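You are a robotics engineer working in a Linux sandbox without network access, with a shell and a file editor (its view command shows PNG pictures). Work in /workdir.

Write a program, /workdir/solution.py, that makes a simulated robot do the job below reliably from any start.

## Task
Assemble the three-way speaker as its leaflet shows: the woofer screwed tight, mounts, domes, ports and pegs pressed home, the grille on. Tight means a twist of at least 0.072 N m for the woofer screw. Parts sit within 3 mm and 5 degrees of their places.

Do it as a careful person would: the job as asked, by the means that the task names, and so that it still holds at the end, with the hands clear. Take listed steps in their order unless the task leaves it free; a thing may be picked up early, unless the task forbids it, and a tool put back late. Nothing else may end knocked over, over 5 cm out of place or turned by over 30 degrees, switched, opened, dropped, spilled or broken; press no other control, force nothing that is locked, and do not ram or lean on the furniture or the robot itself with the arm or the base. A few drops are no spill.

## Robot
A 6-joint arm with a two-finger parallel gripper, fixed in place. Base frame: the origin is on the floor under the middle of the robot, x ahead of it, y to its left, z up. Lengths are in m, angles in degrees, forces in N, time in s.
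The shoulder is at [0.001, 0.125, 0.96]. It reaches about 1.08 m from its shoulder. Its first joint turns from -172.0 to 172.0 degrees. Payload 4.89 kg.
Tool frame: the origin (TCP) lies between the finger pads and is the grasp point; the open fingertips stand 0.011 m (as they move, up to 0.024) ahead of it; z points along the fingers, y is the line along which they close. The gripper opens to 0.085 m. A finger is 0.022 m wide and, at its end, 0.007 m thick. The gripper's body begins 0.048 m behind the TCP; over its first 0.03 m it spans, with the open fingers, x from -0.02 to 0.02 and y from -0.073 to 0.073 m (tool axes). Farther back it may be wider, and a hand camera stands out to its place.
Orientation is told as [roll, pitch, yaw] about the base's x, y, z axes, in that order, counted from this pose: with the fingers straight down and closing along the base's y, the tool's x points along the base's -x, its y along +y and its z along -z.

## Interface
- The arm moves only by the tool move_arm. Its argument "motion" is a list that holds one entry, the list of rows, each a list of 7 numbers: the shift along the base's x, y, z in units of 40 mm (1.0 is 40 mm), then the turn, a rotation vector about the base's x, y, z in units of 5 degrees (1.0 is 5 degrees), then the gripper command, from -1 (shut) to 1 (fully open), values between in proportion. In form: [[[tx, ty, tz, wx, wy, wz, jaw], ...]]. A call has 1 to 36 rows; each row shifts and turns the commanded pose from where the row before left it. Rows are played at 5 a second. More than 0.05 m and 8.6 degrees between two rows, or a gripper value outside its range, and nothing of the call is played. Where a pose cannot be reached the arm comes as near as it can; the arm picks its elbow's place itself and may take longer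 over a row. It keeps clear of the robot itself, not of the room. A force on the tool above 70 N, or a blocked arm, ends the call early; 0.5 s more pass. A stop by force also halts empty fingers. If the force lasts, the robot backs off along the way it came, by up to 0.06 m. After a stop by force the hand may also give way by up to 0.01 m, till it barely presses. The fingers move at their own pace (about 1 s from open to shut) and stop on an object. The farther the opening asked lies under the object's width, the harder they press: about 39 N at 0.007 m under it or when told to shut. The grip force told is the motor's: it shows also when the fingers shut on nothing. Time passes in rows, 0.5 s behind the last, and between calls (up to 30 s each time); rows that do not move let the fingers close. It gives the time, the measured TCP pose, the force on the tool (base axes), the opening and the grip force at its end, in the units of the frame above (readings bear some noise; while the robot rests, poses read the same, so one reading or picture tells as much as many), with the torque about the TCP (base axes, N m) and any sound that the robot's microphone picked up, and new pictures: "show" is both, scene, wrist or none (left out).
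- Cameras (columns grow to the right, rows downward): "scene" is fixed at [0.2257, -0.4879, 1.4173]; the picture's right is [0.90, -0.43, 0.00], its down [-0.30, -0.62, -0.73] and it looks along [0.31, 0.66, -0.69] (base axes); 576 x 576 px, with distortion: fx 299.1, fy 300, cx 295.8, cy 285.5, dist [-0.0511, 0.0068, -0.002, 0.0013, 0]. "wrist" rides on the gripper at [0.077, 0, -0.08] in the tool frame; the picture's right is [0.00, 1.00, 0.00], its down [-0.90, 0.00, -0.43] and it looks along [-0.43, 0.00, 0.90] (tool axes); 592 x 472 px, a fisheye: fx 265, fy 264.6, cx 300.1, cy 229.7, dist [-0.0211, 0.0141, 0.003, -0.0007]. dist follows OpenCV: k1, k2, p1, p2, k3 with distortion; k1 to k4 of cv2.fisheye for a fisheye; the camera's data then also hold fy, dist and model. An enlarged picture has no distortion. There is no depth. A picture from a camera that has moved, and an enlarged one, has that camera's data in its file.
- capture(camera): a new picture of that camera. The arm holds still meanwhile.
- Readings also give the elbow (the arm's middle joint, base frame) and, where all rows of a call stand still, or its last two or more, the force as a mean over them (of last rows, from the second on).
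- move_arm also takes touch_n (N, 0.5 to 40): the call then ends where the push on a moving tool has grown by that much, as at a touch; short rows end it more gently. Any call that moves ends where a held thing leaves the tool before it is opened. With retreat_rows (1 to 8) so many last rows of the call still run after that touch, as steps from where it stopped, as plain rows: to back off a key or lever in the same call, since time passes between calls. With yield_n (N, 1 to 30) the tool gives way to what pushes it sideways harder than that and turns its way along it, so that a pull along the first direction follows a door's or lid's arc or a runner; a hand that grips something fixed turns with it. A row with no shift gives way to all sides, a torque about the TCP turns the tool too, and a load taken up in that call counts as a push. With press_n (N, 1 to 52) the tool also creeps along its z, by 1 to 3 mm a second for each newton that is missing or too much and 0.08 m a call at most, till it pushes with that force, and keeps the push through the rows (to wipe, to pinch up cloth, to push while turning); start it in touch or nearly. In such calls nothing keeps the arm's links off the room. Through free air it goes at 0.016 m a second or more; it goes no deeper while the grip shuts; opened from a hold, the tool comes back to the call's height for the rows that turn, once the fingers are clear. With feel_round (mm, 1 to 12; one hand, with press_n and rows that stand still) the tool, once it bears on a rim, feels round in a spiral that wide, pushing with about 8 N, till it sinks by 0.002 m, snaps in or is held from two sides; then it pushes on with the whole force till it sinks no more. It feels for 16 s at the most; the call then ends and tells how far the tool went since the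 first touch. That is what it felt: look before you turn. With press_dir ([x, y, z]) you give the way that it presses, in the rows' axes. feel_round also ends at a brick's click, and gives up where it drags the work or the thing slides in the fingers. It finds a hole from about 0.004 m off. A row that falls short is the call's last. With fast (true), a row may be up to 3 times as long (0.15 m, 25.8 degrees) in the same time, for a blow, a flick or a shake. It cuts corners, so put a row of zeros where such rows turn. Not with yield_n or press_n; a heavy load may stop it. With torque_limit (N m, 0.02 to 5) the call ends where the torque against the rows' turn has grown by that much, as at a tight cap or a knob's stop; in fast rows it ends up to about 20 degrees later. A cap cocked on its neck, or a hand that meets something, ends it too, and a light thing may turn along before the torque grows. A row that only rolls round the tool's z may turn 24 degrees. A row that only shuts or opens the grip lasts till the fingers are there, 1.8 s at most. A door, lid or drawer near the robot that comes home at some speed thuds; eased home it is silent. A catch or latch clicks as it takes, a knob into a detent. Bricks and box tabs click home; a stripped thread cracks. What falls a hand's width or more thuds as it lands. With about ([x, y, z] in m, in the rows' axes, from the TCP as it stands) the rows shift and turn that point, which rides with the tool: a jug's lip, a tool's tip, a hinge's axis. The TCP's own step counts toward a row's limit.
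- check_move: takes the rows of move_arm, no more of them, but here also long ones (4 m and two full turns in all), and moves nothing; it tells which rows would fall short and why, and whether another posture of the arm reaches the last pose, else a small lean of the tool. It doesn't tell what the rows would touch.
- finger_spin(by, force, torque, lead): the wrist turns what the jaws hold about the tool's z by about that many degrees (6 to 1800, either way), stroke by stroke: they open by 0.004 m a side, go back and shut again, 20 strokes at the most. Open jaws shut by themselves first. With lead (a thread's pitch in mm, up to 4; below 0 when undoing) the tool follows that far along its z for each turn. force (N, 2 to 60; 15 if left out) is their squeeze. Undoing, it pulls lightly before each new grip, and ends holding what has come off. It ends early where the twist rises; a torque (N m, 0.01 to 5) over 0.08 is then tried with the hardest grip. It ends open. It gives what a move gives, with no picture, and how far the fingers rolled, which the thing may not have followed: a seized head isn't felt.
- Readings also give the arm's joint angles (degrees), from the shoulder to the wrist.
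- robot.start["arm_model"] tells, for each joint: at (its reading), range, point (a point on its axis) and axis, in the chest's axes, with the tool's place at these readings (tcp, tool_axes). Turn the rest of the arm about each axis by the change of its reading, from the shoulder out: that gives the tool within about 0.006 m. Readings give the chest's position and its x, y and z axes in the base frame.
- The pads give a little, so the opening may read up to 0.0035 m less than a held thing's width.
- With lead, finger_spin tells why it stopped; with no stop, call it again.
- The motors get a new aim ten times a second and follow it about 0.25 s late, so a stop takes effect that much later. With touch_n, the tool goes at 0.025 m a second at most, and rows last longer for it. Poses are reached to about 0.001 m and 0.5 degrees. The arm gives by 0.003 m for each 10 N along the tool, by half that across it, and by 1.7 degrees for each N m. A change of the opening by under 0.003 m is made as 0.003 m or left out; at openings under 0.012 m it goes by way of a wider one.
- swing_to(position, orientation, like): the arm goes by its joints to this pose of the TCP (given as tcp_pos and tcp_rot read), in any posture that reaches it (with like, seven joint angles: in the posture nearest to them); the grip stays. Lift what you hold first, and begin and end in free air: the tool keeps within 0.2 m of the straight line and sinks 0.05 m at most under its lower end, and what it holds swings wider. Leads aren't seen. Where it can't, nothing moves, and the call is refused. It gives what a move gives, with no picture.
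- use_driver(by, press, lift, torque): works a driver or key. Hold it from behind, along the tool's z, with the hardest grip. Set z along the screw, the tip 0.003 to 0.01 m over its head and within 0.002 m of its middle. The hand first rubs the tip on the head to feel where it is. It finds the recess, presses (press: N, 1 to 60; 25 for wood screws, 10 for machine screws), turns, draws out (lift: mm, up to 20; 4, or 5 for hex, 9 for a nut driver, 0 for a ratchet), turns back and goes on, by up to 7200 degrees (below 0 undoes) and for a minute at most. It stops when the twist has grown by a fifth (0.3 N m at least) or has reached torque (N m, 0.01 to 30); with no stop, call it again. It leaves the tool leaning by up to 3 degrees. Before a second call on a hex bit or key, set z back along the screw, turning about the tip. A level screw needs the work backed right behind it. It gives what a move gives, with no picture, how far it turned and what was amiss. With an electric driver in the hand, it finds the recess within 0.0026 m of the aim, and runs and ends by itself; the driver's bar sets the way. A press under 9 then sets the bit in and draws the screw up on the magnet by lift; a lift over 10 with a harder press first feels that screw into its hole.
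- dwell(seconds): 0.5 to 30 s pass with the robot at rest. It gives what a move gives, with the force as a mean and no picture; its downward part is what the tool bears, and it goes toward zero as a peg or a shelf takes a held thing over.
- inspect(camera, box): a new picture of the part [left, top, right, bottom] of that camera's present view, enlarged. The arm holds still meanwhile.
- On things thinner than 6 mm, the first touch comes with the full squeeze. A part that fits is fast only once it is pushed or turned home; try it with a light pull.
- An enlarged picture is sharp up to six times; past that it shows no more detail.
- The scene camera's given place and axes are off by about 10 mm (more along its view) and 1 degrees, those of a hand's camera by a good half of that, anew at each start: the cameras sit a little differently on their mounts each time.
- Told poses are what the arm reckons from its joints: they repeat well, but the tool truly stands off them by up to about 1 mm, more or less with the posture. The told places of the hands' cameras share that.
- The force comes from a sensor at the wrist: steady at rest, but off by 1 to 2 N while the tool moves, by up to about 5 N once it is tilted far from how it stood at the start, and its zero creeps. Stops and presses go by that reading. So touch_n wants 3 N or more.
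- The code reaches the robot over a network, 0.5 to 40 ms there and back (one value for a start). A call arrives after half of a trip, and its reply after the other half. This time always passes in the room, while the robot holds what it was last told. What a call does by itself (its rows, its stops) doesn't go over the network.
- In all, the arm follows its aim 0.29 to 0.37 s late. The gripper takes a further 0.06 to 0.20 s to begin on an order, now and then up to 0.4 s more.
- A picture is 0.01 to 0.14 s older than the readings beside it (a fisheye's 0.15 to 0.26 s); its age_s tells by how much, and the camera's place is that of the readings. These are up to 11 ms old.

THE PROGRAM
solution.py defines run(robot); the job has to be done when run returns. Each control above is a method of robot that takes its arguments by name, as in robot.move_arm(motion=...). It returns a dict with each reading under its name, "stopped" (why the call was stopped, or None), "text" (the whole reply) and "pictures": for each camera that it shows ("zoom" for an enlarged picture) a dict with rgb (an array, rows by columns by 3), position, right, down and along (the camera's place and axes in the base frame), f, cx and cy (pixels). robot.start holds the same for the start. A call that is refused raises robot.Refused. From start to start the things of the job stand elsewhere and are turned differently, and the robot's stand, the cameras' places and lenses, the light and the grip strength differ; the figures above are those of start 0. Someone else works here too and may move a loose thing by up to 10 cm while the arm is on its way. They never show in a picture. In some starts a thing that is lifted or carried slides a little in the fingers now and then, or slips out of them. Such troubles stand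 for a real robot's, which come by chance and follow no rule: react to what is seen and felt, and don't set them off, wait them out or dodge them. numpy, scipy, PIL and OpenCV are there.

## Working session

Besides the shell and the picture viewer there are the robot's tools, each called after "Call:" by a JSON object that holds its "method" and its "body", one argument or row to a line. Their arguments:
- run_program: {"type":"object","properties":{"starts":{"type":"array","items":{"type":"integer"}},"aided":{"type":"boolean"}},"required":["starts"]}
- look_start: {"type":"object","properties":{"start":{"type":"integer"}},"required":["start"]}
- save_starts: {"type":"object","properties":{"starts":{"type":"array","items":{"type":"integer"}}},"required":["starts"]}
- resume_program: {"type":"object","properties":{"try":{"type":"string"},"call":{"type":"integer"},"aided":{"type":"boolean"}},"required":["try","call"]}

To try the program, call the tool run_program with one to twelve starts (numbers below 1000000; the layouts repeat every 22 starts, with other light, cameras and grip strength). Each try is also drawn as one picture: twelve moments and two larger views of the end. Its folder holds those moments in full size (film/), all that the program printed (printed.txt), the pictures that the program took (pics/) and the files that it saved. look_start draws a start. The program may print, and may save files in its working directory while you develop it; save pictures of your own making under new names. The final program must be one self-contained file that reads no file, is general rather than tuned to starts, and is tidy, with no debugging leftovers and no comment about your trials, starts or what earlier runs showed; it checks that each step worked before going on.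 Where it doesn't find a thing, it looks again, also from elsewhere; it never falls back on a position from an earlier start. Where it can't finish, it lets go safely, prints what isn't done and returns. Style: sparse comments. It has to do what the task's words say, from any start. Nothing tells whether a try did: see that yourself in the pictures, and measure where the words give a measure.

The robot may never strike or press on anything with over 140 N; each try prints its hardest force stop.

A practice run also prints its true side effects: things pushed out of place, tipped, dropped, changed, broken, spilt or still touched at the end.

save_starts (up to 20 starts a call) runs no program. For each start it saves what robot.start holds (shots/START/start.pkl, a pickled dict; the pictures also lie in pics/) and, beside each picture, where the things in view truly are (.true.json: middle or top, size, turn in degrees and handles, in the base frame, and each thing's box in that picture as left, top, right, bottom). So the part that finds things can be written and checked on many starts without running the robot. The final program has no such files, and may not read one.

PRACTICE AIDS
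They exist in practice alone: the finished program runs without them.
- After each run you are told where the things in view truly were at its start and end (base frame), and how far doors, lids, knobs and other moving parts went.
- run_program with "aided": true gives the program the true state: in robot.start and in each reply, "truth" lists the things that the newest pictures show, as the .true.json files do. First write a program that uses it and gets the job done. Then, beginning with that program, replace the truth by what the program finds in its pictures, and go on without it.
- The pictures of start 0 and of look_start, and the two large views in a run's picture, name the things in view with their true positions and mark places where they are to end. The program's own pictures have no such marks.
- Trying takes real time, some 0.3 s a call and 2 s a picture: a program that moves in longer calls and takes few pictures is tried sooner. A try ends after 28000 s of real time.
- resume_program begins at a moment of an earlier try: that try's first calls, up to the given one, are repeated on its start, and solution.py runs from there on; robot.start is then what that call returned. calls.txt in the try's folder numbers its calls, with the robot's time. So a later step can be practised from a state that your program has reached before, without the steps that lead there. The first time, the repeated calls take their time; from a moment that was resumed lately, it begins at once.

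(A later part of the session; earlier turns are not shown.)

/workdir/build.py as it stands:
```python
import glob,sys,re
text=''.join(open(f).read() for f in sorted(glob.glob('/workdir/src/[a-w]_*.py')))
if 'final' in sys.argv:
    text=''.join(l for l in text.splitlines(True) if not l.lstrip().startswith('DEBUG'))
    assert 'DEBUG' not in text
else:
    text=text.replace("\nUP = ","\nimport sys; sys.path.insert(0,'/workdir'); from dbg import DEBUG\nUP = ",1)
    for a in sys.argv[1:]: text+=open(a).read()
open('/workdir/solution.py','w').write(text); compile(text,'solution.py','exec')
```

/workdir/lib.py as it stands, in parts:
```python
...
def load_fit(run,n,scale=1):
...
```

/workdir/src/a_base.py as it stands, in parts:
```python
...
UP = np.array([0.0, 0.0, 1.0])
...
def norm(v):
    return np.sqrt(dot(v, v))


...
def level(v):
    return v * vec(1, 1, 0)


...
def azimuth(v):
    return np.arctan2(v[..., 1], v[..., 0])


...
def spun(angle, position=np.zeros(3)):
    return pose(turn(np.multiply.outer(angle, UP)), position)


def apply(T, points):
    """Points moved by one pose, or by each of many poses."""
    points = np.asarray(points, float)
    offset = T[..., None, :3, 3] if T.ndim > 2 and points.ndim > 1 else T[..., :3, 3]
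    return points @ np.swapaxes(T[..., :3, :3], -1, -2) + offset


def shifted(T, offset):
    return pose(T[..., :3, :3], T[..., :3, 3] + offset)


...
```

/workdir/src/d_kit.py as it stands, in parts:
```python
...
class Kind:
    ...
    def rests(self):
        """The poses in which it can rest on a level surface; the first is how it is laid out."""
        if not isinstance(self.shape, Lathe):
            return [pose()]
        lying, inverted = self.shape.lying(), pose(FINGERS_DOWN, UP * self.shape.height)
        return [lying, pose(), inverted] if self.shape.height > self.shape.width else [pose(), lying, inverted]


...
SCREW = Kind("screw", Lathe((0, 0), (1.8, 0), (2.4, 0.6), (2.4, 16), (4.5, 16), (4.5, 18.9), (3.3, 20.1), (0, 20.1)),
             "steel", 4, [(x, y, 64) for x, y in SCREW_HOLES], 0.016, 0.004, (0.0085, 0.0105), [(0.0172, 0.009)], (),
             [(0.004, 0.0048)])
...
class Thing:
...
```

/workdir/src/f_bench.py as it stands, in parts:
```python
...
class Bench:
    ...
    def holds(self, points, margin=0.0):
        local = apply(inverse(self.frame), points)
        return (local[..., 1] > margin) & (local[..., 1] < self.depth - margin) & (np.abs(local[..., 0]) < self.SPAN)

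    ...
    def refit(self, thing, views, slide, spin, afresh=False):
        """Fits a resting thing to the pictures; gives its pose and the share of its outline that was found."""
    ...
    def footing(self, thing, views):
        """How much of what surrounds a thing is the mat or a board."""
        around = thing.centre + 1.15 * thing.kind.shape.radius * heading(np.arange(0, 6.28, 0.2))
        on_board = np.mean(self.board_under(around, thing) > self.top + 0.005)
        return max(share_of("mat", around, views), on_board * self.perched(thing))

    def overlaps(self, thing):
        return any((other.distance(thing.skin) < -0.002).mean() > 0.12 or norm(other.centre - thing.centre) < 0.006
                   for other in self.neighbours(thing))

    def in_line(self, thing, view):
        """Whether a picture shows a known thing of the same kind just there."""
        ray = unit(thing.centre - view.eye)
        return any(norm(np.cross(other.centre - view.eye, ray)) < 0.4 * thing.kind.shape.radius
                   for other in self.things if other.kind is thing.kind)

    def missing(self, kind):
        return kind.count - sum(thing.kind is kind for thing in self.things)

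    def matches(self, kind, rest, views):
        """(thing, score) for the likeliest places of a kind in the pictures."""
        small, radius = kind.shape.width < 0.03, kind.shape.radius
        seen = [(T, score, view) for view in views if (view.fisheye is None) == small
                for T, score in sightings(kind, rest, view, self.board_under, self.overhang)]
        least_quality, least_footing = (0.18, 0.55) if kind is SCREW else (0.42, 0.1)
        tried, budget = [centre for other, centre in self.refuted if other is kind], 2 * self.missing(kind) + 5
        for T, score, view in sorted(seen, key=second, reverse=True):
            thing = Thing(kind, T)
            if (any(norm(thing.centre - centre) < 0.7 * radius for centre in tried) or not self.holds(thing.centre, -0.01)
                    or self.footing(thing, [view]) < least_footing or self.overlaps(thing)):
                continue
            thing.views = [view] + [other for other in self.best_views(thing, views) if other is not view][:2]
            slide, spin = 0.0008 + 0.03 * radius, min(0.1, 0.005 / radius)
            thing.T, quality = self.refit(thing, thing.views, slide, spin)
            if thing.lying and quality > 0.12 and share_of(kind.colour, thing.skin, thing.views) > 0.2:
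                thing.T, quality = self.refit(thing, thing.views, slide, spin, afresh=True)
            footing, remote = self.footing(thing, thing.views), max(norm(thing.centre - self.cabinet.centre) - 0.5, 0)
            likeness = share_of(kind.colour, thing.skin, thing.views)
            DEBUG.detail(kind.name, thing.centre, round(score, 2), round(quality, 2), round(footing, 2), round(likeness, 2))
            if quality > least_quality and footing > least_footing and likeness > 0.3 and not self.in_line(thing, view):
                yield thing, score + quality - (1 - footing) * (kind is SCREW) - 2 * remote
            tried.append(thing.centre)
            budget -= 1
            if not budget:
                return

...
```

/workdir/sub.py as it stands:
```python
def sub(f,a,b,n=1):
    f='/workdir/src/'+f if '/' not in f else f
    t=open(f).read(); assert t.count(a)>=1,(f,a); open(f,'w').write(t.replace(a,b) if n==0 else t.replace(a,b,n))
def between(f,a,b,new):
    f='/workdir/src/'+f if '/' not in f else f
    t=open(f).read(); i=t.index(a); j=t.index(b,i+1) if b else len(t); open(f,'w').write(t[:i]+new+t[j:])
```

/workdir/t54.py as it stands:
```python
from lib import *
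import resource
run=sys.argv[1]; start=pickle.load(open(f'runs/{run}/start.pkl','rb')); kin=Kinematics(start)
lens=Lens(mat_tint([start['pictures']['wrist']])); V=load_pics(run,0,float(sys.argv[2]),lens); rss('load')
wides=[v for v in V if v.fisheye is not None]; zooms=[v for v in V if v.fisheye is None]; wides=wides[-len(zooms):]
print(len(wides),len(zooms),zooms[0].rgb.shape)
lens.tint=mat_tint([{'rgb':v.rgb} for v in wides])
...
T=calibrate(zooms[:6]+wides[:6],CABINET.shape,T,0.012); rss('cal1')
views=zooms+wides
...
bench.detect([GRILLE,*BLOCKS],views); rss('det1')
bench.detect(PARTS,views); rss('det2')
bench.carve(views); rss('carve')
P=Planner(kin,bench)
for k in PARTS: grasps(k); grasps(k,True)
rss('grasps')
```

```bash
cd /workdir; grep -n "^class" src/b_shapes.py; python3 - <<'E'
from sub import *
between('f_bench.py','        least_quality, least_footing =','            thing.views = [view] +','''        least_quality, least_footing = (0.18, 0.55) if kind is SCREW else (0.42, 0.1)
        least_likeness = 0.65 if isinstance(kind.shape, Lathe) and not small else 0.3
        tried, budget = [], 2 * self.missing(kind) + 5
        for T, score, view in sorted(seen, key=second, reverse=True):
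            thing = Thing(kind, T)
            if (any(norm(thing.centre - centre) < 0.7 * radius for centre in tried) or not self.holds(thing.centre, -0.01)
                    or self.footing(thing, [view]) < least_footing or self.overlaps(thing)):
                continue
''')
sub('f_bench.py','''            if quality > least_quality and footing > least_footing and likeness > 0.3 and not self.in_line(thing, view):
''','''            mistakes = sum(other is kind and norm(thing.centre - centre) < 0.012 for other, centre in self.refuted)
            if (quality > least_quality and footing > least_footing and likeness > least_likeness and mistakes < 2
                    and not self.in_line(thing, view)):
''')
E
cat src/g_plan.py
```

```text
35:class Section:
54:class Shape:
80:class Lathe(Shape):
120:class Board(Shape):
149:class Woofer(Shape):
168:class Group(Shape):


# ---------------------------------------------------------------- planning

HOVER = 0.06
STEEPEST = 68 * DEGREE
SPINS = np.arange(24) * 15 * DEGREE
# Spots on the pads, in mm from their side and from their tip, and the cost of so small a bite.
BITES = {11: 0, 7: 0.08, 4.5: 0.25, 3.7: 0.4, 3: 0.55, 2.4: 0.9}
USUAL_SPOTS = [(11, bite) for bite in (11, 7, 4.5, 3.7, 3)] + [(bite, bite) for bite in (7, 4.5, 3)]
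ALL_SPOTS = list(product((11, 7, 4.5, 3, 2.4), (7, 4.5, 3.7, 3, 2.4)))


@dataclass(eq=False)
class Grasp:
    G: np.ndarray               # the tool's pose in the thing's frame
    width: float
    opening: float
    cost: float


def pad_on(point, rotation, opening, across=0.0, depth=0.0):
    """The tool pose that has a spot of the pads, counted from the middle of their tips, at this point."""
    return pose(rotation, point - rotation @ vec(across, 0, fingertip(opening) - depth))


def tilted(angle):
    """The hand leaning by this angle; its camera is on the lower side where the angle is positive."""
    return turn(vec(0, -angle, 0)) @ FINGERS_DOWN


def lowest_point(tool, opening):
    points, radii = hand_balls(opening)
    return (apply(tool, points)[..., 2] - radii).min(-1)


def way_out(tools):
    """The steepest way up that lies in the plane of the pads."""
    closing = tools[..., :3, 1]
    return unit(UP - closing * closing[..., 2:])


def symmetries(shape):
    return spun(np.arange(shape.symmetry) * 2 * math.pi / shape.symmetry if shape.symmetry else SPINS)


def endwise_holds(kind):
    """(point, width, rotation, cost, contacts) for taking a lying part by its two ends, also somewhat askew."""
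    shape = kind.shape
    for side, skew, tilt in product((90, -90), (0, 9, -9, 17, -17, 26, -26), np.arange(-7, 8) * 7.5):
        rotation = kind.rests[0][:3, :3].T @ turn(UP * (side + skew) * DEGREE) @ tilted(tilt * DEGREE)
        closing = rotation[:, 1]
        low, high = (sign * (shape.profile @ (norm(closing[:2]), sign * closing[2])).max() / 1000 for sign in (-1, 1))
        point = shape.middle + closing * ((low + high) / 2 - shape.middle @ closing)
        ends = shape.middle + np.outer((-1, 1), kind.rests[0][0, :3] * shape.height / 2)
        yield point, round(float(high - low), 4), rotation, 0.4 + 0.02 * abs(skew), ends


@cache
def grasps(kind, awkward=False):
    """Grasps that suit the fitting of a part, or awkward ones that will do to fetch it out of a corner."""
    shape, turned = kind.shape, isinstance(kind.shape, Lathe)
    tilts = np.arange(-21, 22) * 7.5 * DEGREE if turned else np.arange(-7, 8) * 6 * DEGREE
    twirls = SPINS[:6] if shape.symmetry == 4 else [0.0]
    grips = [*kind.grips, *kind.spare_grips] if awkward else kind.grips
    holds = [(UP * height, width, turn(UP * twirl) @ tilted(tilt), 0.3 * (tilt < -0.2), [UP * height])
             for (height, width), tilt, twirl in product(grips, tilts, twirls)]
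    if awkward and turned and shape.height > shape.width:
        holds += endwise_holds(kind)
    spots = sorted({(side * (11 - edge), depth, BITES[edge] + BITES[depth])
                    for (edge, depth), side in product(ALL_SPOTS if awkward else USUAL_SPOTS, (1, -1))})
    found = []
    for (point, width, rotation, cost, contacts), (slack, slack_cost) in product(holds, ((0.011, 0), (0.005, 0.7))):
        opening = round(width + slack, 4)
        Gs = np.array([pad_on(point, rotation, width, across / 1000, depth / 1000) for across, depth, _ in spots])
        shut, spread = ((shape.distance(apply(Gs, points)) - radii).min(1)
                        for points, radii in map(hand_balls, (width, opening)))
        x, _, z = np.moveaxis(apply(inverse(Gs), contacts), -1, 0)
        bite = np.minimum(PAD_WIDTH / 2 - np.abs(x), fingertip(width) - z).min(1)
        found += [Grasp(G, width, opening, cost + slack_cost + spot[2])
                  for G, spot, free in zip(Gs, spots, (spread > 0.0012) & (shut > -0.0008) & (bite > 0.001)) if free]
    return found


def blindness(grasp):
    """The cost of a grasp with which the camera sees the part's hole too nearly edge on."""
    eye = (grasp.G @ CAMERA_MOUNT)[:3, 3]
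    return 3 * ramp(angle_between(eye, UP), 66 * DEGREE, 86 * DEGREE)


class Planner:
    def __init__(self, kinematics, bench):
        self.kinematics, self.bench = kinematics, bench
        self.spurned = []       # grasps with which the present step has gone wrong

    def gaps(self, tools, joints, opening, skip=(), load=None, cap=0.01):
        """For each tool pose, how near the hand, its load and the wrist come to anything but the bench top."""
        points, radii = hand_balls(opening)
        if load is not None:
            points, radii = np.vstack([points, load]), np.r_[radii, np.zeros(len(load))]
        points = np.concatenate([apply(tools, points), self.kinematics.balls(joints)], 1)
        radii = np.r_[radii, self.kinematics.BALL_RADII]
        return self.bench.clearance(points, radii, skip, cap), (points[..., 2] - radii).min(1) - self.bench.top

    def prices(self, tools, openings, skip=(), touching=False, rise=HOVER):
        """The cost of working at each tool pose with the fingers at these openings; infinite where it can't be."""
        shape, tools = tools.shape[:-2], tools.reshape(-1, 4, 4)
        costs = np.full(len(tools), np.inf)
        lean = angle_between(tools[:, :3, 2], -UP)
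        joints, ok = self.kinematics.solve(tools)
        raised, reachable = self.kinematics.solve(shifted(tools, rise * way_out(tools)))
        ok &= (lean < STEEPEST) & reachable
        floor = -0.0003 if touching else 0.001
        ok[ok] = lowest_point(tools[ok], min(openings)) > self.bench.top + floor
        costs[ok] = (0.5 * (lean / (45 * DEGREE)) ** 2 + 0.6 * ramp(joints[:, 2], 35 * DEGREE, 14 * DEGREE)
                     + 2 * np.abs(tools[:, 2, 1]))[ok]
        for opening in sorted(openings, reverse=True):
            for part in np.array_split(np.flatnonzero(ok), ok.sum() // 1500 + 1) if ok.any() else ():
                around, above = self.gaps(tools[part], joints[part], opening, skip, cap=0.006)
                ok[part] = (around > 0.0004) & (above > floor)
                costs[part] += (0.6 * ramp(around, 0.006, 0.0004) + 0.6 * ramp(around, 0.0018, 0.0004)
                                + 0.2 * ramp(above, 0.003, 0.001) * (not touching))
        if ok.any():
            wrists = self.kinematics.balls(np.array([joints[ok], (joints + raised)[ok] / 2, raised[ok]]))
            room = self.bench.clearance(wrists, self.kinematics.BALL_RADII, skip, cap=0.012).min(0)
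            costs[ok] += np.where(room > 0.0004, 1.5 * ramp(room, 0.012, 0.0004), np.inf)
        return np.where(ok, costs, np.inf).reshape(shape)

    def table(self, options, poses, thing, rise=HOVER):
        """Prices for each of these grasps with the thing at each of these poses."""
        costs = np.full((len(options), len(poses)), np.inf)
        for openings in {(grasp.width, grasp.opening) for grasp in options}:
            rows = [k for k, grasp in enumerate(options) if (grasp.width, grasp.opening) == openings]
            tools = poses @ np.array([options[k].G for k in rows])[:, None]
            costs[rows] = self.prices(tools, openings, [thing], thing.kind is SCREW, rise)
        return costs

    def effort(self, A, tools):
        travel = np.abs(self.kinematics.solve(tools)[0] - self.kinematics.solve(A)[0])
        return 0.08 * travel.max(-1) + 0.02 * travel.sum(-1)

    def picks(self, thing, here, awkward=False):
        """(grasp, cost, the thing's pose as the grasp has it) for every way of taking a thing, cheapest first."""
        options, T = grasps(thing.kind, awkward), thing.T
        if thing.lying:
            T = pose(axes(T[:3, 2], -UP), T[:3, 3])
        poses = T @ symmetries(thing.kind.shape)
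        costs = self.table(options, poses, thing) + self.effort(here, poses @ np.array([g.G for g in options])[:, None])
        for failure in self.spurned:
            costs[[abs(g.width - failure.width) < 0.002 and gap(g.G, failure.G)[1] < 0.2 for g in options]] += 0.5
        found = [(grasp, row.min() + grasp.cost, poses[row.argmin()]) for grasp, row in zip(options, costs)]
        return sorted((entry for entry in found if np.isfinite(entry[1])), key=second)

    def seatings(self, kind, seat):
        """The poses in which a part may be let go over its seat, and the cost of each."""
        poses = [self.bench.cabinet.T @ pose(position=seat + UP * rise) @ symmetries(kind.shape) for rise in kind.release]
        return np.concatenate(poses), np.repeat(0.8 * np.arange(len(poses)), len(poses[0]))

    def transfer(self, thing, picks, targets, target_costs):
        """The cheapest (pick, cost, target) that takes a thing to one of the target poses, or None."""
        best = None
        for first in range(0, len(picks), 40):
            batch = picks[first:first + 40]
            if best and batch[0][1] > best[1]:
                break
            costs = self.table([pick[0] for pick in batch], targets, thing, thing.kind.travel + 0.02) + target_costs
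            for (grasp, cost, start), row in zip(batch, costs):
                if np.isfinite(row.min()):
                    row = row + cost + self.effort(start @ grasp.G, targets @ grasp.G)
                    if not best or row.min() < best[1]:
                        best = (grasp, cost, start), row.min(), targets[row.argmin()]
        return best

    def parking(self, thing, count=6):
        """Free places on the bench, within easy reach and not far from the thing."""
        bench, radius = self.bench, thing.kind.shape.radius
        spots = bench.spots(0.02, radius + 0.02)
        room = bench.clearance(spots[:, None] + UP * 0.012, radius, [thing], cap=0.08)
        costs = (-25 * room + 2 * norm(spots - thing.centre) + 3 * norm(spots - bench.cabinet.centre)
                 + 4 * np.abs(norm(level(spots - bench.base)) - 0.66))
        costs[(room < 0.012) | (norm(level(spots - thing.centre)) < 0.03)] = np.inf
        while count and np.isfinite(costs.min()):
            spot, count = spots[costs.argmin()], count - 1
            costs[norm(spots - spot) < 0.07] = np.inf
            yield spot

    def restings(self, kind, spot):
        """Poses in which a part can be put down at a spot, its top toward the robot first."""
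        toward = azimuth(self.bench.base - spot)
        for rest in kind.rests[:1 if kind.rests[0][2, 2] < 0.7 else 2]:
            rest = shifted(rest, -level(apply(rest, kind.shape.middle)))
            for yaw in (0, 45, -45, 90, -90) if kind.shape.symmetry or rest[2, 2] < 0.7 else (0,):
                yield spun(toward + yaw * DEGREE, spot + UP * 0.0005) @ rest

    def direct(self, thing, seat, here):
        picks = [(grasp, cost + blindness(grasp), T) for grasp, cost, T in self.picks(thing, here)]
        return self.transfer(thing, sorted(picks, key=second), *self.seatings(thing.kind, seat))

    def relay(self, thing, picks, seat=None):
        """A transfer to a free place; with a seat, its cost includes that of going on from there to the seat."""
        plans, before = [], thing.T
        for spot in self.parking(thing) if picks else ():
            for T in self.restings(thing.kind, spot):
                poses = T @ symmetries(thing.kind.shape)
                plan = self.transfer(thing, picks[:40], poses, np.zeros(len(poses)))
                if plan and seat is None:
                    return plan
                if plan:
                    thing.T = T
                    onward, thing.T = self.direct(thing, seat, plan[2] @ plan[0][0].G), before
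                    plans += [(plan[0], 0.5 * plan[1] + onward[1], plan[2])] if onward else []
            if len(plans) > 3:
                break
        return min(plans, key=second, default=None)

    def course(self, thing, seat, here, patience):
        """The next transfer for a thing and whether it leads to the seat; a relay has to save more than `patience`."""
        plan = self.direct(thing, seat, here)
        if plan and plan[1] < 2.5 + patience:
            return plan, True
        picks = self.picks(thing, here)
        if not picks or picks[0][1] > 1.5:
            picks = self.picks(thing, here, awkward=True)
        relay = self.relay(thing, picks, seat)
        return (plan, True) if plan and (not relay or plan[1] < relay[1] + patience) else (relay, False)

    def shove(self, thing, here):
        """The tool poses between which the shut fingers push a thing out into the open."""
        bench, options = self.bench, []
        G = np.array([pad_on(np.zeros(3), tilted(tilt), 0.0, across)
                      for tilt, across in product(vec(0, 12, -12, 20, -20, 30, -30) * DEGREE, vec(0, 4, -4, 7, -7) / 1000)])
        heights = bench.top + 0.0012 - lowest_point(G, 0.0)
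        G = shifted(G, UP * heights[:, None])[heights < min(thing.centre[2], bench.top + 0.007) - 0.0005]
        for yaw, length in product(np.arange(120) * 3 * DEGREE, (0.025, 0.045, 0.065)):
            way = heading(yaw + math.pi / 2)
            track = thing.skin + way * np.linspace(0.005, length, 6)[:, None, None]
            room = bench.clearance(track, 0.0, [thing], cap=0.025)
            if room.min() > -0.0005 and bench.holds(track[-1], 0.02).all():
                rear = ((thing.centre - thing.skin) @ way).max() + 0.014
                stops = level(thing.centre) + way * np.linspace(-rear - 0.005, length - rear, 4)[:, None]
                tools = spun(yaw, stops)[:, None] @ G
                costs = self.prices(tools, [0.0], [thing]).max(0) + self.effort(here, tools[0]) - 200 * room[-1]
                costs += 10 * length + 20 * max(norm(level(stops[-1] - bench.base)) - 0.85, 0)
                options.append((tools[[0, -1], costs.argmin()], costs.min()))
        options = sorted((option for option in options if np.isfinite(option[1])), key=second)
        if not options:
            raise Trouble(f"the {thing.kind.name} cannot be got at")
        return next((tools for tools, _ in options[:60:4] if self.frees(thing, tools)), options[0][0])

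    def frees(self, thing, tools):
        """Whether a thing can be taken once it has been pushed from one tool pose to the other."""
        before, push = thing.T, (tools[1] - tools[0])[:3, 3]
        thing.T = shifted(before, push - 0.005 * unit(push))
        picks, thing.T = self.picks(thing, tools[1], awkward=True), before
        return bool(picks) and picks[0][1] < 2.2

    def viewpoint(self, target, distance, here, opening, skip=(), load=None, unlike=None):
        """A tool pose from which the camera has a clear view of the target."""
        rays = np.array([UP * math.cos(tilt) + heading(bearing) * math.sin(tilt)
                         for tilt, bearing in product(vec(8, 22, 36, 50) * DEGREE, SPINS[::2])])
        sight = target + rays[:, None] * np.linspace(0.03, distance, 14)[:, None]
        costs = 1.5 * angle_between(rays, UP) + 3 * (self.bench.clearance(sight, 0.004, skip) < 0)
        if unlike is not None:
            costs += 2.5 * ramp(angle_between(rays, unlike - target), 35 * DEGREE, 15 * DEGREE)
        cameras = pose(axes(-rays[:, None], heading(SPINS[::2])), (target + rays * distance)[:, None])
        tools = (cameras @ inverse(CAMERA_MOUNT)).reshape(-1, 4, 4)
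        joints, ok = self.kinematics.solve(tools)
        ok &= np.minimum(*self.gaps(tools, joints, opening, skip, load, cap=0.03)) > 0.02
        costs = np.where(ok, np.repeat(costs, cameras.shape[1]) + 2 * self.effort(here, tools), np.inf)
        if not ok.any():
            raise Trouble("no place to look from")
        return tools[costs.argmin()]

    def route(self, A, B, opening, skip=(), load=None, upright=None):
        """The tool's poses, row by row, on a free way from A to B; `upright` is a tool axis to keep near plumb."""
        def raised(T, height, pull):
            return shifted(T, UP * max(height - T[2, 3], 0) + pull * unit(level(self.bench.base - T[:3, 3])))

        def least_gaps(tools):
            return np.minimum(*self.gaps(tools, self.kinematics.solve(tools)[0], opening, skip, load, cap=0.035))

        def roomier(T):
            options = shifted(T, 0.04 * unit(heading(SPINS[::2]) + UP * vec(0.2, 1)[:, None, None]).reshape(-1, 3))
            return options[np.where(self.kinematics.solve(options)[1], least_gaps(options), -1).argmax()]

        def ways():
            heights = self.bench.top + vec(0.1, 0.14, 0.18, 0.23, 0.29, 0.36, 0.44)
            yield A, B
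            for h in heights:
                yield A, raised(A, h, 0), raised(B, h, 0), B
            for pull, h in product((0.06, 0.14, 0.25), heights):
                yield (A, raised(A, min(h, A[2, 3] + 0.04), 0), raised(A, h, pull), raised(B, h, pull),
                       raised(B, min(h, B[2, 3] + 0.04), 0), B)
            for (C, D), pull, h in product([(roomier(A), roomier(B))], (0, 0.14), heights):
                yield A, C, raised(C, h, pull), raised(D, h, pull), D, B

        ends, judged = least_gaps(np.array([A, B])), []
        for way in ways():
            path = self.kinematics.path(way)
            gaps = least_gaps(path)
            away = [norm(path[:, :3, 3] - T[:3, 3]) + 0.1 * gap(path, T)[1] for T in (A, B)]
            near_ends = np.minimum(*(end - 0.3 * abs(end) - 0.001 + 0.2 * run for end, run in zip(ends, away)))
            margin = np.where(gaps >= near_ends, 0.03, gaps).min()
            if upright is not None and angle_between(path[:, :3, :3] @ upright, UP).max() > 25 * DEGREE:
                margin = min(margin, 0.006)
            if margin > 0.022:
                return path
            judged.append((path, margin))
        path, margin = max(judged, key=second)
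        if margin < min(0.003, ends.min() - 0.003):
            raise Trouble("no free way")
        return path

    def bearing(self, frames, opening, here, skip=(), frame_costs=0.0):
        """The tool pose in which the fingertips bear on the origin of one of these level frames."""
        G = np.array([pad_on(np.zeros(3), tilted(tilt), opening, np.sign(tilt) * PAD_WIDTH / 2)
                      for tilt in vec(0, 12, -12, 22, -22, 32, -32, 42, -42) * DEGREE])
        tools = frames @ G[:, None]
        costs = (self.prices(shifted(tools, UP * 0.003), [opening], skip, rise=0.035) + self.effort(here, tools)
                 + 3 * angle_between(tools[..., :3, 2], -UP) + frame_costs)
        if not np.isfinite(costs.min()):
            raise Trouble("the fingertips cannot be brought to bear")
        return tools.reshape(-1, 4, 4)[costs.argmin()]

    def stroke(self, screw, foot, opening):
        """The tool pose, fingertips at a screw's foot, from which it turns the farthest clockwise, and how far."""
        yaws, options = -np.arange(48) * 7.5 * DEGREE, []
        for tilt in vec(0, 6, -6, 10, -10, 14, -14, 19, -19, 24, -24) * DEGREE:
            G = pad_on(np.zeros(3), tilted(tilt), opening, np.sign(tilt) * (PAD_WIDTH / 2 - 0.0025))
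            tools = spun(yaws, foot - UP * lowest_point(G, opening)) @ G
            free = np.isfinite(self.prices(shifted(tools, UP * 0.0025), [opening], [screw], rise=0.025))
            runs = [np.argmin(np.r_[np.roll(free, -first), False]) for first in range(len(free))]
            sweep = (max(runs) - 1) * 7.5 * DEGREE
            options.append(((tools[np.argmax(runs)], sweep), min(sweep, 2.0) - 2.5 * abs(tilt) - 9 * (sweep < 0.5)))
        (tool, sweep), _ = max(options, key=second)
        if sweep < 0.5:
            raise Trouble("the screw cannot be reached to turn it")
        return tool, sweep
```

```bash
cd /workdir; python3 build.py; cat t54.py | head -30; export OMP_NUM_THREADS=1 OPENBLAS_NUM_THREADS=1; cat > t61.py <<'E'
from lib import *
for run,ns in (('036_start60',(14,15,16,24,27)),('036_start43',(67,75,89)),('036_start58',(105,106,107))):
  for n in ns:
    d,b,t,v=load_fit('runs/'+run,n)
    if t.kind is SCREW and t.T[2,2]<0:
        t.T=spun(azimuth(t.T[:3,2])-azimuth(SCREW.rests[0][:3,2]),level(t.centre)+UP*b.top)@shifted(SCREW.rests[0],-level(apply(SCREW.rests[0],SCREW.shape.middle)))
    r=t.kind.shape.radius
    T,q=b.refit(t,v,0.002,min(0.08,0.004/r),afresh=True); print(run,n,t.kind.name,round(d['quality'],2) if 'quality' in d else '',round(q,2),(apply(T,t.kind.shape.middle)-t.centre)*1000,np.degrees(np.arcsin(T[2,2])))
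E
python3 t61.py
```

```text
from lib import *
import resource
run=sys.argv[1]; start=pickle.load(open(f'runs/{run}/start.pkl','rb')); kin=Kinematics(start)
lens=Lens(mat_tint([start['pictures']['wrist']])); V=load_pics(run,0,float(sys.argv[2]),lens); rss('load')
wides=[v for v in V if v.fisheye is not None]; zooms=[v for v in V if v.fisheye is None]; wides=wides[-len(zooms):]
print(len(wides),len(zooms),zooms[0].rgb.shape)
lens.tint=mat_tint([{'rgb':v.rgb} for v in wides])
T=cabinet_poses(wides[0])[0][0]; rss('find')
T=calibrate(zooms[:6]+wides[:6],CABINET.shape,T,0.012); rss('cal1')
views=zooms+wides
bench=Bench(Thing(CABINET,calibrate(views,CABINET.shape,T,0.003)),kin.base,wides); rss('cal2'); print(bench.depth,bench.filled.shape)
bench.detect([GRILLE,*BLOCKS],views); rss('det1')
bench.detect(PARTS,views); rss('det2')
bench.carve(views); rss('carve')
P=Planner(kin,bench)
for k in PARTS: grasps(k); grasps(k,True)
rss('grasps')
036_start60 14 screw  0.51 [-0.6167 -0.4502  0.    ] 7.799999999999875
036_start60 15 screw  0.46 [-0.8607 -2.5048  0.    ] 7.799999999999873
036_start60 16 screw  0.5 [-0.9107  0.7992  0.    ] 7.799999999999875
036_start60 24 screw  0.53 [ 0.2911 -2.3286  0.    ] 7.799999999999875
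036_start60 27 screw  0.53 [-1.1043  1.1621  0.    ] 7.799999999999875
036_start43 67 midrange mount  0.84 [-0.3459  0.3551  0.    ] 90.0
036_start43 75 midrange mount  0.89 [ 0.0491 -0.4781  0.    ] 90.0
036_start43 89 midrange dome  0.52 [-0.1935  0.1895  0.    ] 90.0
036_start58 105 peg  0.43 [-5.1303  8.7886  1.9279] 7.913105054237703
036_start58 106 peg  0.61 [0.4076 0.1409 0.    ] 7.913105054237701
036_start58 107 peg  0.07 [-1.5371  6.3507  0.    ] -1.0177774980683256e-13
```

Call:
{"method": "run_program", "body": {
  "starts": [25,50,29,30,31,32]
}}

```text
start 25: the program ran to its end; ended at 1349 s after 689 calls; force stops 0; side effects: none; picture: runs/037_start25/film.png
truly, at the start (base frame, m): three-way cabinet middle [0.795, 0.421, 0.758], turned 133.0 degrees; square woofer middle [0.884, 0.203, 0.753], turned -121.0 degrees; slatted grille middle [0.551, 0.661, 0.725], turned -42.0 degrees; midrange mount middle [0.593, 0.326, 0.74], turned 132.0 degrees; dome midrange middle [0.683, 0.088, 0.739], turned 180.0 degrees; tweeter mount middle [0.507, 0.292, 0.735], turned 112.0 degrees; dome tweeter middle [0.676, 0.225, 0.734], turned -58.0 degrees; bass port middle [0.595, 0.194, 0.736], turned -67.0 degrees; bass port middle [0.626, 0.26, 0.736], turned -138.0 degrees; grille peg middle [0.57, 0.434, 0.727], turned -25.0 degrees; grille peg middle [0.695, 0.321, 0.727], turned 104.0 degrees; grille peg middle [0.516, 0.75, 0.737], turned -149.0 degrees; grille peg middle [0.303, 0.465, 0.727], turned 37.0 degrees; screw block middle [0.788, 0.096, 0.73], turned -45.0 degrees
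truly, at the end (base frame, m): three-way cabinet middle [0.795, 0.422, 0.758], turned 133.0 degrees; square woofer middle [0.837, 0.376, 0.785], turned -137.0 degrees; slatted grille middle [0.795, 0.422, 0.831], turned -47.0 degrees; midrange mount middle [0.779, 0.44, 0.782], turned 129.0 degrees; dome midrange middle [0.779, 0.44, 0.795], turned -154.0 degrees; tweeter mount middle [0.727, 0.496, 0.787], turned 124.0 degrees; dome tweeter middle [0.727, 0.496, 0.8], turned -46.0 degrees; bass port middle [0.785, 0.506, 0.778], turned -122.0 degrees; bass port middle [0.713, 0.439, 0.778], turned -91.0 degrees; grille peg middle [0.758, 0.56, 0.812], turned -78.0 degrees; grille peg middle [0.661, 0.47, 0.812], turned -61.0 degrees; leaflet middle [0.981, 0.581, 0.853], turned -49.0 degrees; electric cross screwdriver middle [0.994, 0.129, 0.879], turned 54.0 degrees; cross screwdriver middle [1.042, 0.196, 0.821], turned 54.0 degrees; way bar (green end pushed in: it drives in; red: o middle [0.998, 0.126, 0.828], slid to 0.005 (shut -0.005, open 0.005); electric cross screwdriver shaft middle [0.993, 0.129, 0.775], turned to 0.0 degrees (shut 0.0, open 360.0)
truly, parts that move: way bar (green end pushed in: it drives in; red: o slides from -5 (shut) to 5 (open) mm: 5 at the start, 5 to 5 on the way, 5 at the end; electric cross screwdriver shaft turns from 0 (shut) to 360 (open) degrees: 0 at the start, 0 to 0 on the way, 0 at the end
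the screw was not gripped; trying again
the screw is not where it was; trying again
The speaker is assembled.

start 50: the program ran to its end; ended at 1323 s after 679 calls; force stops 0; side effects: none; picture: runs/037_start50/film.png
truly, at the start (base frame, m): three-way cabinet middle [0.749, 0.474, 0.758], turned -40.0 degrees; square woofer middle [0.926, 0.315, 0.753], turned -165.0 degrees; slatted grille middle [0.533, 0.726, 0.725], turned -39.0 degrees; woofer screw middle [0.655, 0.223, 0.723], turned -56.0 degrees; woofer screw middle [0.661, 0.347, 0.723], turned -43.0 degrees; midrange mount middle [0.346, 0.661, 0.74], turned 135.0 degrees; dome midrange middle [0.796, 0.25, 0.739], turned -43.0 degrees; tweeter mount middle [0.619, 0.404, 0.735], turned -4.0 degrees; dome tweeter middle [0.892, 0.154, 0.734], turned 134.0 degrees; bass port middle [0.498, 0.391, 0.736], turned 20.0 degrees; bass port middle [0.706, 0.279, 0.736], turned 63.0 degrees; grille peg middle [0.516, 0.643, 0.737], turned -146.0 degrees; grille peg middle [0.663, 0.68, 0.737], turned 177.0 degrees; grille peg middle [0.532, 0.43, 0.727], turned 160.0 degrees; grille peg middle [0.576, 0.318, 0.727], turned -156.0 degrees; screw block middle [0.788, 0.166, 0.73], turned -45.0 degrees
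truly, at the end (base frame, m): three-way cabinet middle [0.749, 0.475, 0.758], turned -41.0 degrees; square woofer middle [0.702, 0.515, 0.785], turned -131.0 degrees; slatted grille middle [0.749, 0.475, 0.831], turned -41.0 degrees; midrange mount middle [0.767, 0.459, 0.782], turned 94.0 degrees; dome midrange middle [0.767, 0.459, 0.795], turned -25.0 degrees; tweeter mount middle [0.825, 0.409, 0.787], turned -44.0 degrees; dome tweeter middle [0.825, 0.409, 0.8], turned 152.0 degrees; bass port middle [0.768, 0.393, 0.778], turned -130.0 degrees; bass port middle [0.832, 0.467, 0.778], turned 138.0 degrees; grille peg middle [0.801, 0.342, 0.812], turned 153.0 degrees; grille peg middle [0.611, 0.507, 0.812], turned 168.0 degrees; leaflet middle [0.985, 0.651, 0.853], turned -45.0 degrees; screw block middle [0.788, 0.166, 0.73], turned -45.0 degrees
the fingers met something over the screw; trying again
the fingers met something over the screw; trying again
the fingers met something over the screw; trying again
the fingers met something over the screw; trying again
the fingers met something over the screw; trying again
the fingers met something over the screw; trying again
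the fingers met something over the screw; trying again
the fingers met something over the screw; trying again
the fingers met something over the screw; trying again
the fingers met something over the screw; trying again
the tweeter mount is not where it was; trying again
The speaker is assembled.

start 29: the program ran to its end; ended at 1378 s after 743 calls; force stops 0; side effects: none; picture: runs/037_start29/film.png
truly, at the start (base frame, m): three-way cabinet middle [0.692, 0.408, 0.758], turned -45.0 degrees; square woofer middle [0.958, 0.337, 0.753], turned -9.0 degrees; slatted grille middle [0.509, 0.663, 0.725], turned -43.0 degrees; midrange mount middle [0.488, 0.339, 0.74], turned 39.0 degrees; dome midrange middle [0.809, 0.19, 0.739], turned 95.0 degrees; tweeter mount middle [0.516, 0.24, 0.735], turned -31.0 degrees; dome tweeter middle [0.666, 0.255, 0.734], turned -169.0 degrees; bass port middle [0.617, 0.183, 0.736], turned -16.0 degrees; bass port middle [0.593, 0.301, 0.736], turned -26.0 degrees; grille peg middle [0.537, 0.412, 0.727], turned -149.0 degrees; grille peg middle [0.426, 0.363, 0.727], turned 54.0 degrees; grille peg middle [0.553, 0.354, 0.727], turned -149.0 degrees; grille peg middle [0.302, 0.565, 0.727], turned -155.0 degrees; peg block middle [0.389, 0.502, 0.73], turned -45.0 degrees; screw block middle [0.753, 0.131, 0.73], turned -45.0 degrees
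truly, at the end (base frame, m): three-way cabinet middle [0.69, 0.411, 0.758], turned -45.0 degrees; square woofer middle [0.646, 0.455, 0.785], turned 45.0 degrees; slatted grille middle [0.69, 0.411, 0.831], turned -45.0 degrees; midrange mount middle [0.707, 0.394, 0.782], turned 23.0 degrees; dome midrange middle [0.707, 0.394, 0.795], turned 123.0 degrees; tweeter mount middle [0.761, 0.34, 0.787], turned -31.0 degrees; dome tweeter middle [0.761, 0.34, 0.8], turned -168.0 degrees; bass port middle [0.703, 0.328, 0.778], turned -107.0 degrees; bass port middle [0.773, 0.398, 0.778], turned -122.0 degrees; grille peg middle [0.733, 0.275, 0.812], turned 119.0 degrees; grille peg middle [0.826, 0.369, 0.812], turned -79.0 degrees; grille peg middle [0.554, 0.453, 0.812], turned 135.0 degrees; grille peg middle [0.648, 0.547, 0.812], turned 150.0 degrees; leaflet middle [0.862, 0.666, 0.853], turned -50.0 degrees; screw block middle [0.753, 0.131, 0.73], turned -45.0 degrees; peg block middle [0.389, 0.502, 0.73], turned -45.0 degrees
the screw is not tight; trying again
the midrange dome is not where it was; trying again
The speaker is assembled.

start 30: the program ran to its end; ended at 1382 s after 726 calls; force stops 0; side effects: none; picture: runs/037_start30/film.png
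truly, at the start (base frame, m): three-way cabinet middle [0.741, 0.428, 0.758], turned -44.0 degrees; square woofer middle [0.887, 0.265, 0.753], turned -21.0 degrees; slatted grille middle [0.48, 0.694, 0.725], turned -36.0 degrees; woofer screw middle [0.498, 0.33, 0.723], turned -124.0 degrees; woofer screw middle [1.011, 0.36, 0.723], turned 20.0 degrees; midrange mount middle [0.573, 0.387, 0.74], turned -100.0 degrees; dome midrange middle [0.66, 0.203, 0.739], turned -131.0 degrees; tweeter mount middle [0.401, 0.397, 0.735], turned 159.0 degrees; dome tweeter middle [0.905, 0.1, 0.734], turned 105.0 degrees; bass port middle [0.62, 0.292, 0.736], turned -32.0 degrees; bass port middle [0.716, 0.258, 0.736], turned 158.0 degrees; grille peg middle [0.505, 0.706, 0.736], turned 9.0 degrees; grille peg middle [0.681, 0.634, 0.727], turned -114.0 degrees; grille peg middle [0.573, 0.588, 0.737], turned -5.0 degrees; grille peg middle [0.575, 0.628, 0.737], turned -111.0 degrees; peg block middle [0.389, 0.502, 0.73], turned -45.0 degrees
truly, at the end (base frame, m): three-way cabinet middle [0.74, 0.425, 0.758], turned -44.0 degrees; square woofer middle [0.695, 0.467, 0.785], turned -44.0 degrees; slatted grille middle [0.74, 0.425, 0.831], turned -44.0 degrees; woofer screw middle [0.748, 0.469, 0.794], turned -87.0 degrees; midrange mount middle [0.758, 0.409, 0.782], turned -129.0 degrees; dome midrange middle [0.758, 0.409, 0.795], turned -114.0 degrees; tweeter mount middle [0.813, 0.356, 0.787], turned 148.0 degrees; dome tweeter middle [0.813, 0.356, 0.8], turned 122.0 degrees; bass port middle [0.824, 0.414, 0.778], turned -119.0 degrees; bass port middle [0.756, 0.343, 0.778], turned 138.0 degrees; grille peg middle [0.695, 0.56, 0.812], turned -89.0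 degrees; grille peg middle [0.786, 0.291, 0.811], turned -149.0 degrees; grille peg middle [0.604, 0.464, 0.812], turned 151.0 degrees; grille peg middle [0.877, 0.386, 0.812], turned 137.0 degrees; leaflet middle [0.861, 0.675, 0.853], turned -45.0 degrees; electric cross screwdriver middle [1.007, 0.177, 0.879], turned 16.0 degrees
truly, parts that move: electric cross screwdriver shaft turns from 0 (shut) to 360 (open) degrees: 0 at the start, 0 to 0 on the way, 0 at the end; way bar (green end pushed in: it drives in; red: o slides from -5 (shut) to 5 (open) mm: 5 at the start, 5 to 5 on the way, 5 at the end
the screw was not gripped; trying again
the screw is not where it was; trying again
the peg slid in the fingers; trying again
The speaker is assembled.

start 31: the program ran to its end; ended at 1314 s after 648 calls; force stops 0; side effects: none; picture: runs/037_start31/film.png
truly, at the start (base frame, m): three-way cabinet middle [0.742, 0.389, 0.758], turned -45.0 degrees; square woofer middle [1.028, 0.299, 0.753], turned -51.0 degrees; slatted grille middle [0.54, 0.617, 0.725], turned -40.0 degrees; midrange mount middle [0.579, 0.244, 0.74], turned -114.0 degrees; dome midrange middle [0.931, 0.38, 0.739], turned 131.0 degrees; tweeter mount middle [0.668, 0.167, 0.735], turned 29.0 degrees; dome tweeter middle [0.909, 0.152, 0.734], turned 50.0 degrees; bass port middle [0.646, 0.294, 0.736], turned -128.0 degrees; bass port middle [0.918, -0.017, 0.736], turned -102.0 degrees; grille peg middle [0.447, 0.537, 0.727], turned 124.0 degrees; grille peg middle [0.634, 0.667, 0.729], turned -17.0 degrees; grille peg middle [0.384, 0.42, 0.727], turned 98.0 degrees; grille peg middle [0.382, 0.583, 0.727], turned 79.0 degrees; screw block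 middle [0.788, 0.096, 0.73], turned -45.0 degrees
truly, at the end (base frame, m): three-way cabinet middle [0.74, 0.387, 0.758], turned -44.0 degrees; square woofer middle [0.695, 0.431, 0.785], turned -44.0 degrees; slatted grille middle [0.74, 0.388, 0.831], turned -44.0 degrees; midrange mount middle [0.758, 0.371, 0.782], turned -129.0 degrees; dome midrange middle [0.758, 0.371, 0.795], turned 130.0 degrees; tweeter mount middle [0.812, 0.318, 0.787], turned 44.0 degrees; dome tweeter middle [0.812, 0.318, 0.8], turned 65.0 degrees; bass port middle [0.755, 0.305, 0.778], turned -122.0 degrees; bass port middle [0.823, 0.375, 0.778], turned 151.0 degrees; grille peg middle [0.785, 0.252, 0.812], turned -14.0 degrees; grille peg middle [0.696, 0.523, 0.812], turned -178.0 degrees; grille peg middle [0.604, 0.428, 0.812], turned 130.0 degrees; leaflet middle [0.923, 0.619, 0.853], turned -39.0 degrees; electric cross screwdriver middle [1.018, 0.106, 0.879], turned 9.0 degrees; screw block middle [0.788, 0.096, 0.73], turned -45.0 degrees
truly, parts that move: way bar (green end pushed in: it drives in; red: o slides from -5 (shut) to 5 (open) mm: 5 at the start, 5 to 5 on the way, 5 at the end
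The speaker is assembled.

start 32: the program ran to its end; ended at 1333 s after 698 calls; force stops 0; side effects: none; picture: runs/037_start32/film.png
truly, at the start (base frame, m): three-way cabinet middle [0.758, 0.478, 0.758], turned -41.0 degrees; square woofer middle [0.988, 0.32, 0.753], turned 33.0 degrees; slatted grille middle [0.541, 0.696, 0.725], turned -49.0 degrees; midrange mount middle [0.355, 0.679, 0.74], turned 147.0 degrees; dome midrange middle [0.879, 0.263, 0.739], turned -58.0 degrees; tweeter mount middle [0.587, 0.452, 0.735], turned -38.0 degrees; dome tweeter middle [0.696, 0.159, 0.734], turned -171.0 degrees; bass port middle [0.67, 0.305, 0.736], turned -40.0 degrees; bass port middle [0.605, 0.241, 0.735], turned -121.0 degrees; grille peg middle [0.374, 0.535, 0.727], turned 117.0 degrees; grille peg middle [0.312, 0.544, 0.727], turned 120.0 degrees; grille peg middle [0.479, 0.569, 0.727], turned -98.0 degrees; grille peg middle [0.291, 0.619, 0.727], turned -62.0 degrees; peg block middle [0.424, 0.537, 0.73], turned -45.0 degrees
truly, at the end (base frame, m): three-way cabinet middle [0.759, 0.476, 0.758], turned -41.0 degrees; square woofer middle [0.712, 0.517, 0.785], turned 49.0 degrees; slatted grille middle [0.759, 0.476, 0.831], turned -41.0 degrees; midrange mount middle [0.777, 0.46, 0.782], turned 107.0 degrees; dome midrange middle [0.777, 0.46, 0.795], turned -39.0 degrees; tweeter mount middle [0.835, 0.411, 0.787], turned -1.0 degrees; dome tweeter middle [0.835, 0.411, 0.8], turned -152.0 degrees; bass port middle [0.842, 0.469, 0.778], turned -115.0 degrees; bass port middle [0.778, 0.394, 0.778], turned -100.0 degrees; grille peg middle [0.811, 0.344, 0.812], turned 155.0 degrees; grille peg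 middle [0.707, 0.608, 0.812], turned -153.0 degrees; grille peg middle [0.62, 0.508, 0.812], turned -137.0 degrees; grille peg middle [0.898, 0.444, 0.812], turned -115.0 degrees; leaflet middle [0.972, 0.646, 0.853], turned -41.0 degrees; screw block middle [0.788, 0.166, 0.73], turned -45.0 degrees
the tweeter mount was not gripped; trying again
the tweeter mount is not where it was; trying again
stopped in row 4: the held thing left the tool; trying again
stopped in row 4: the held thing left the tool; trying again
stopped in row 4: the held thing left the tool; trying again
The speaker is assembled.
```

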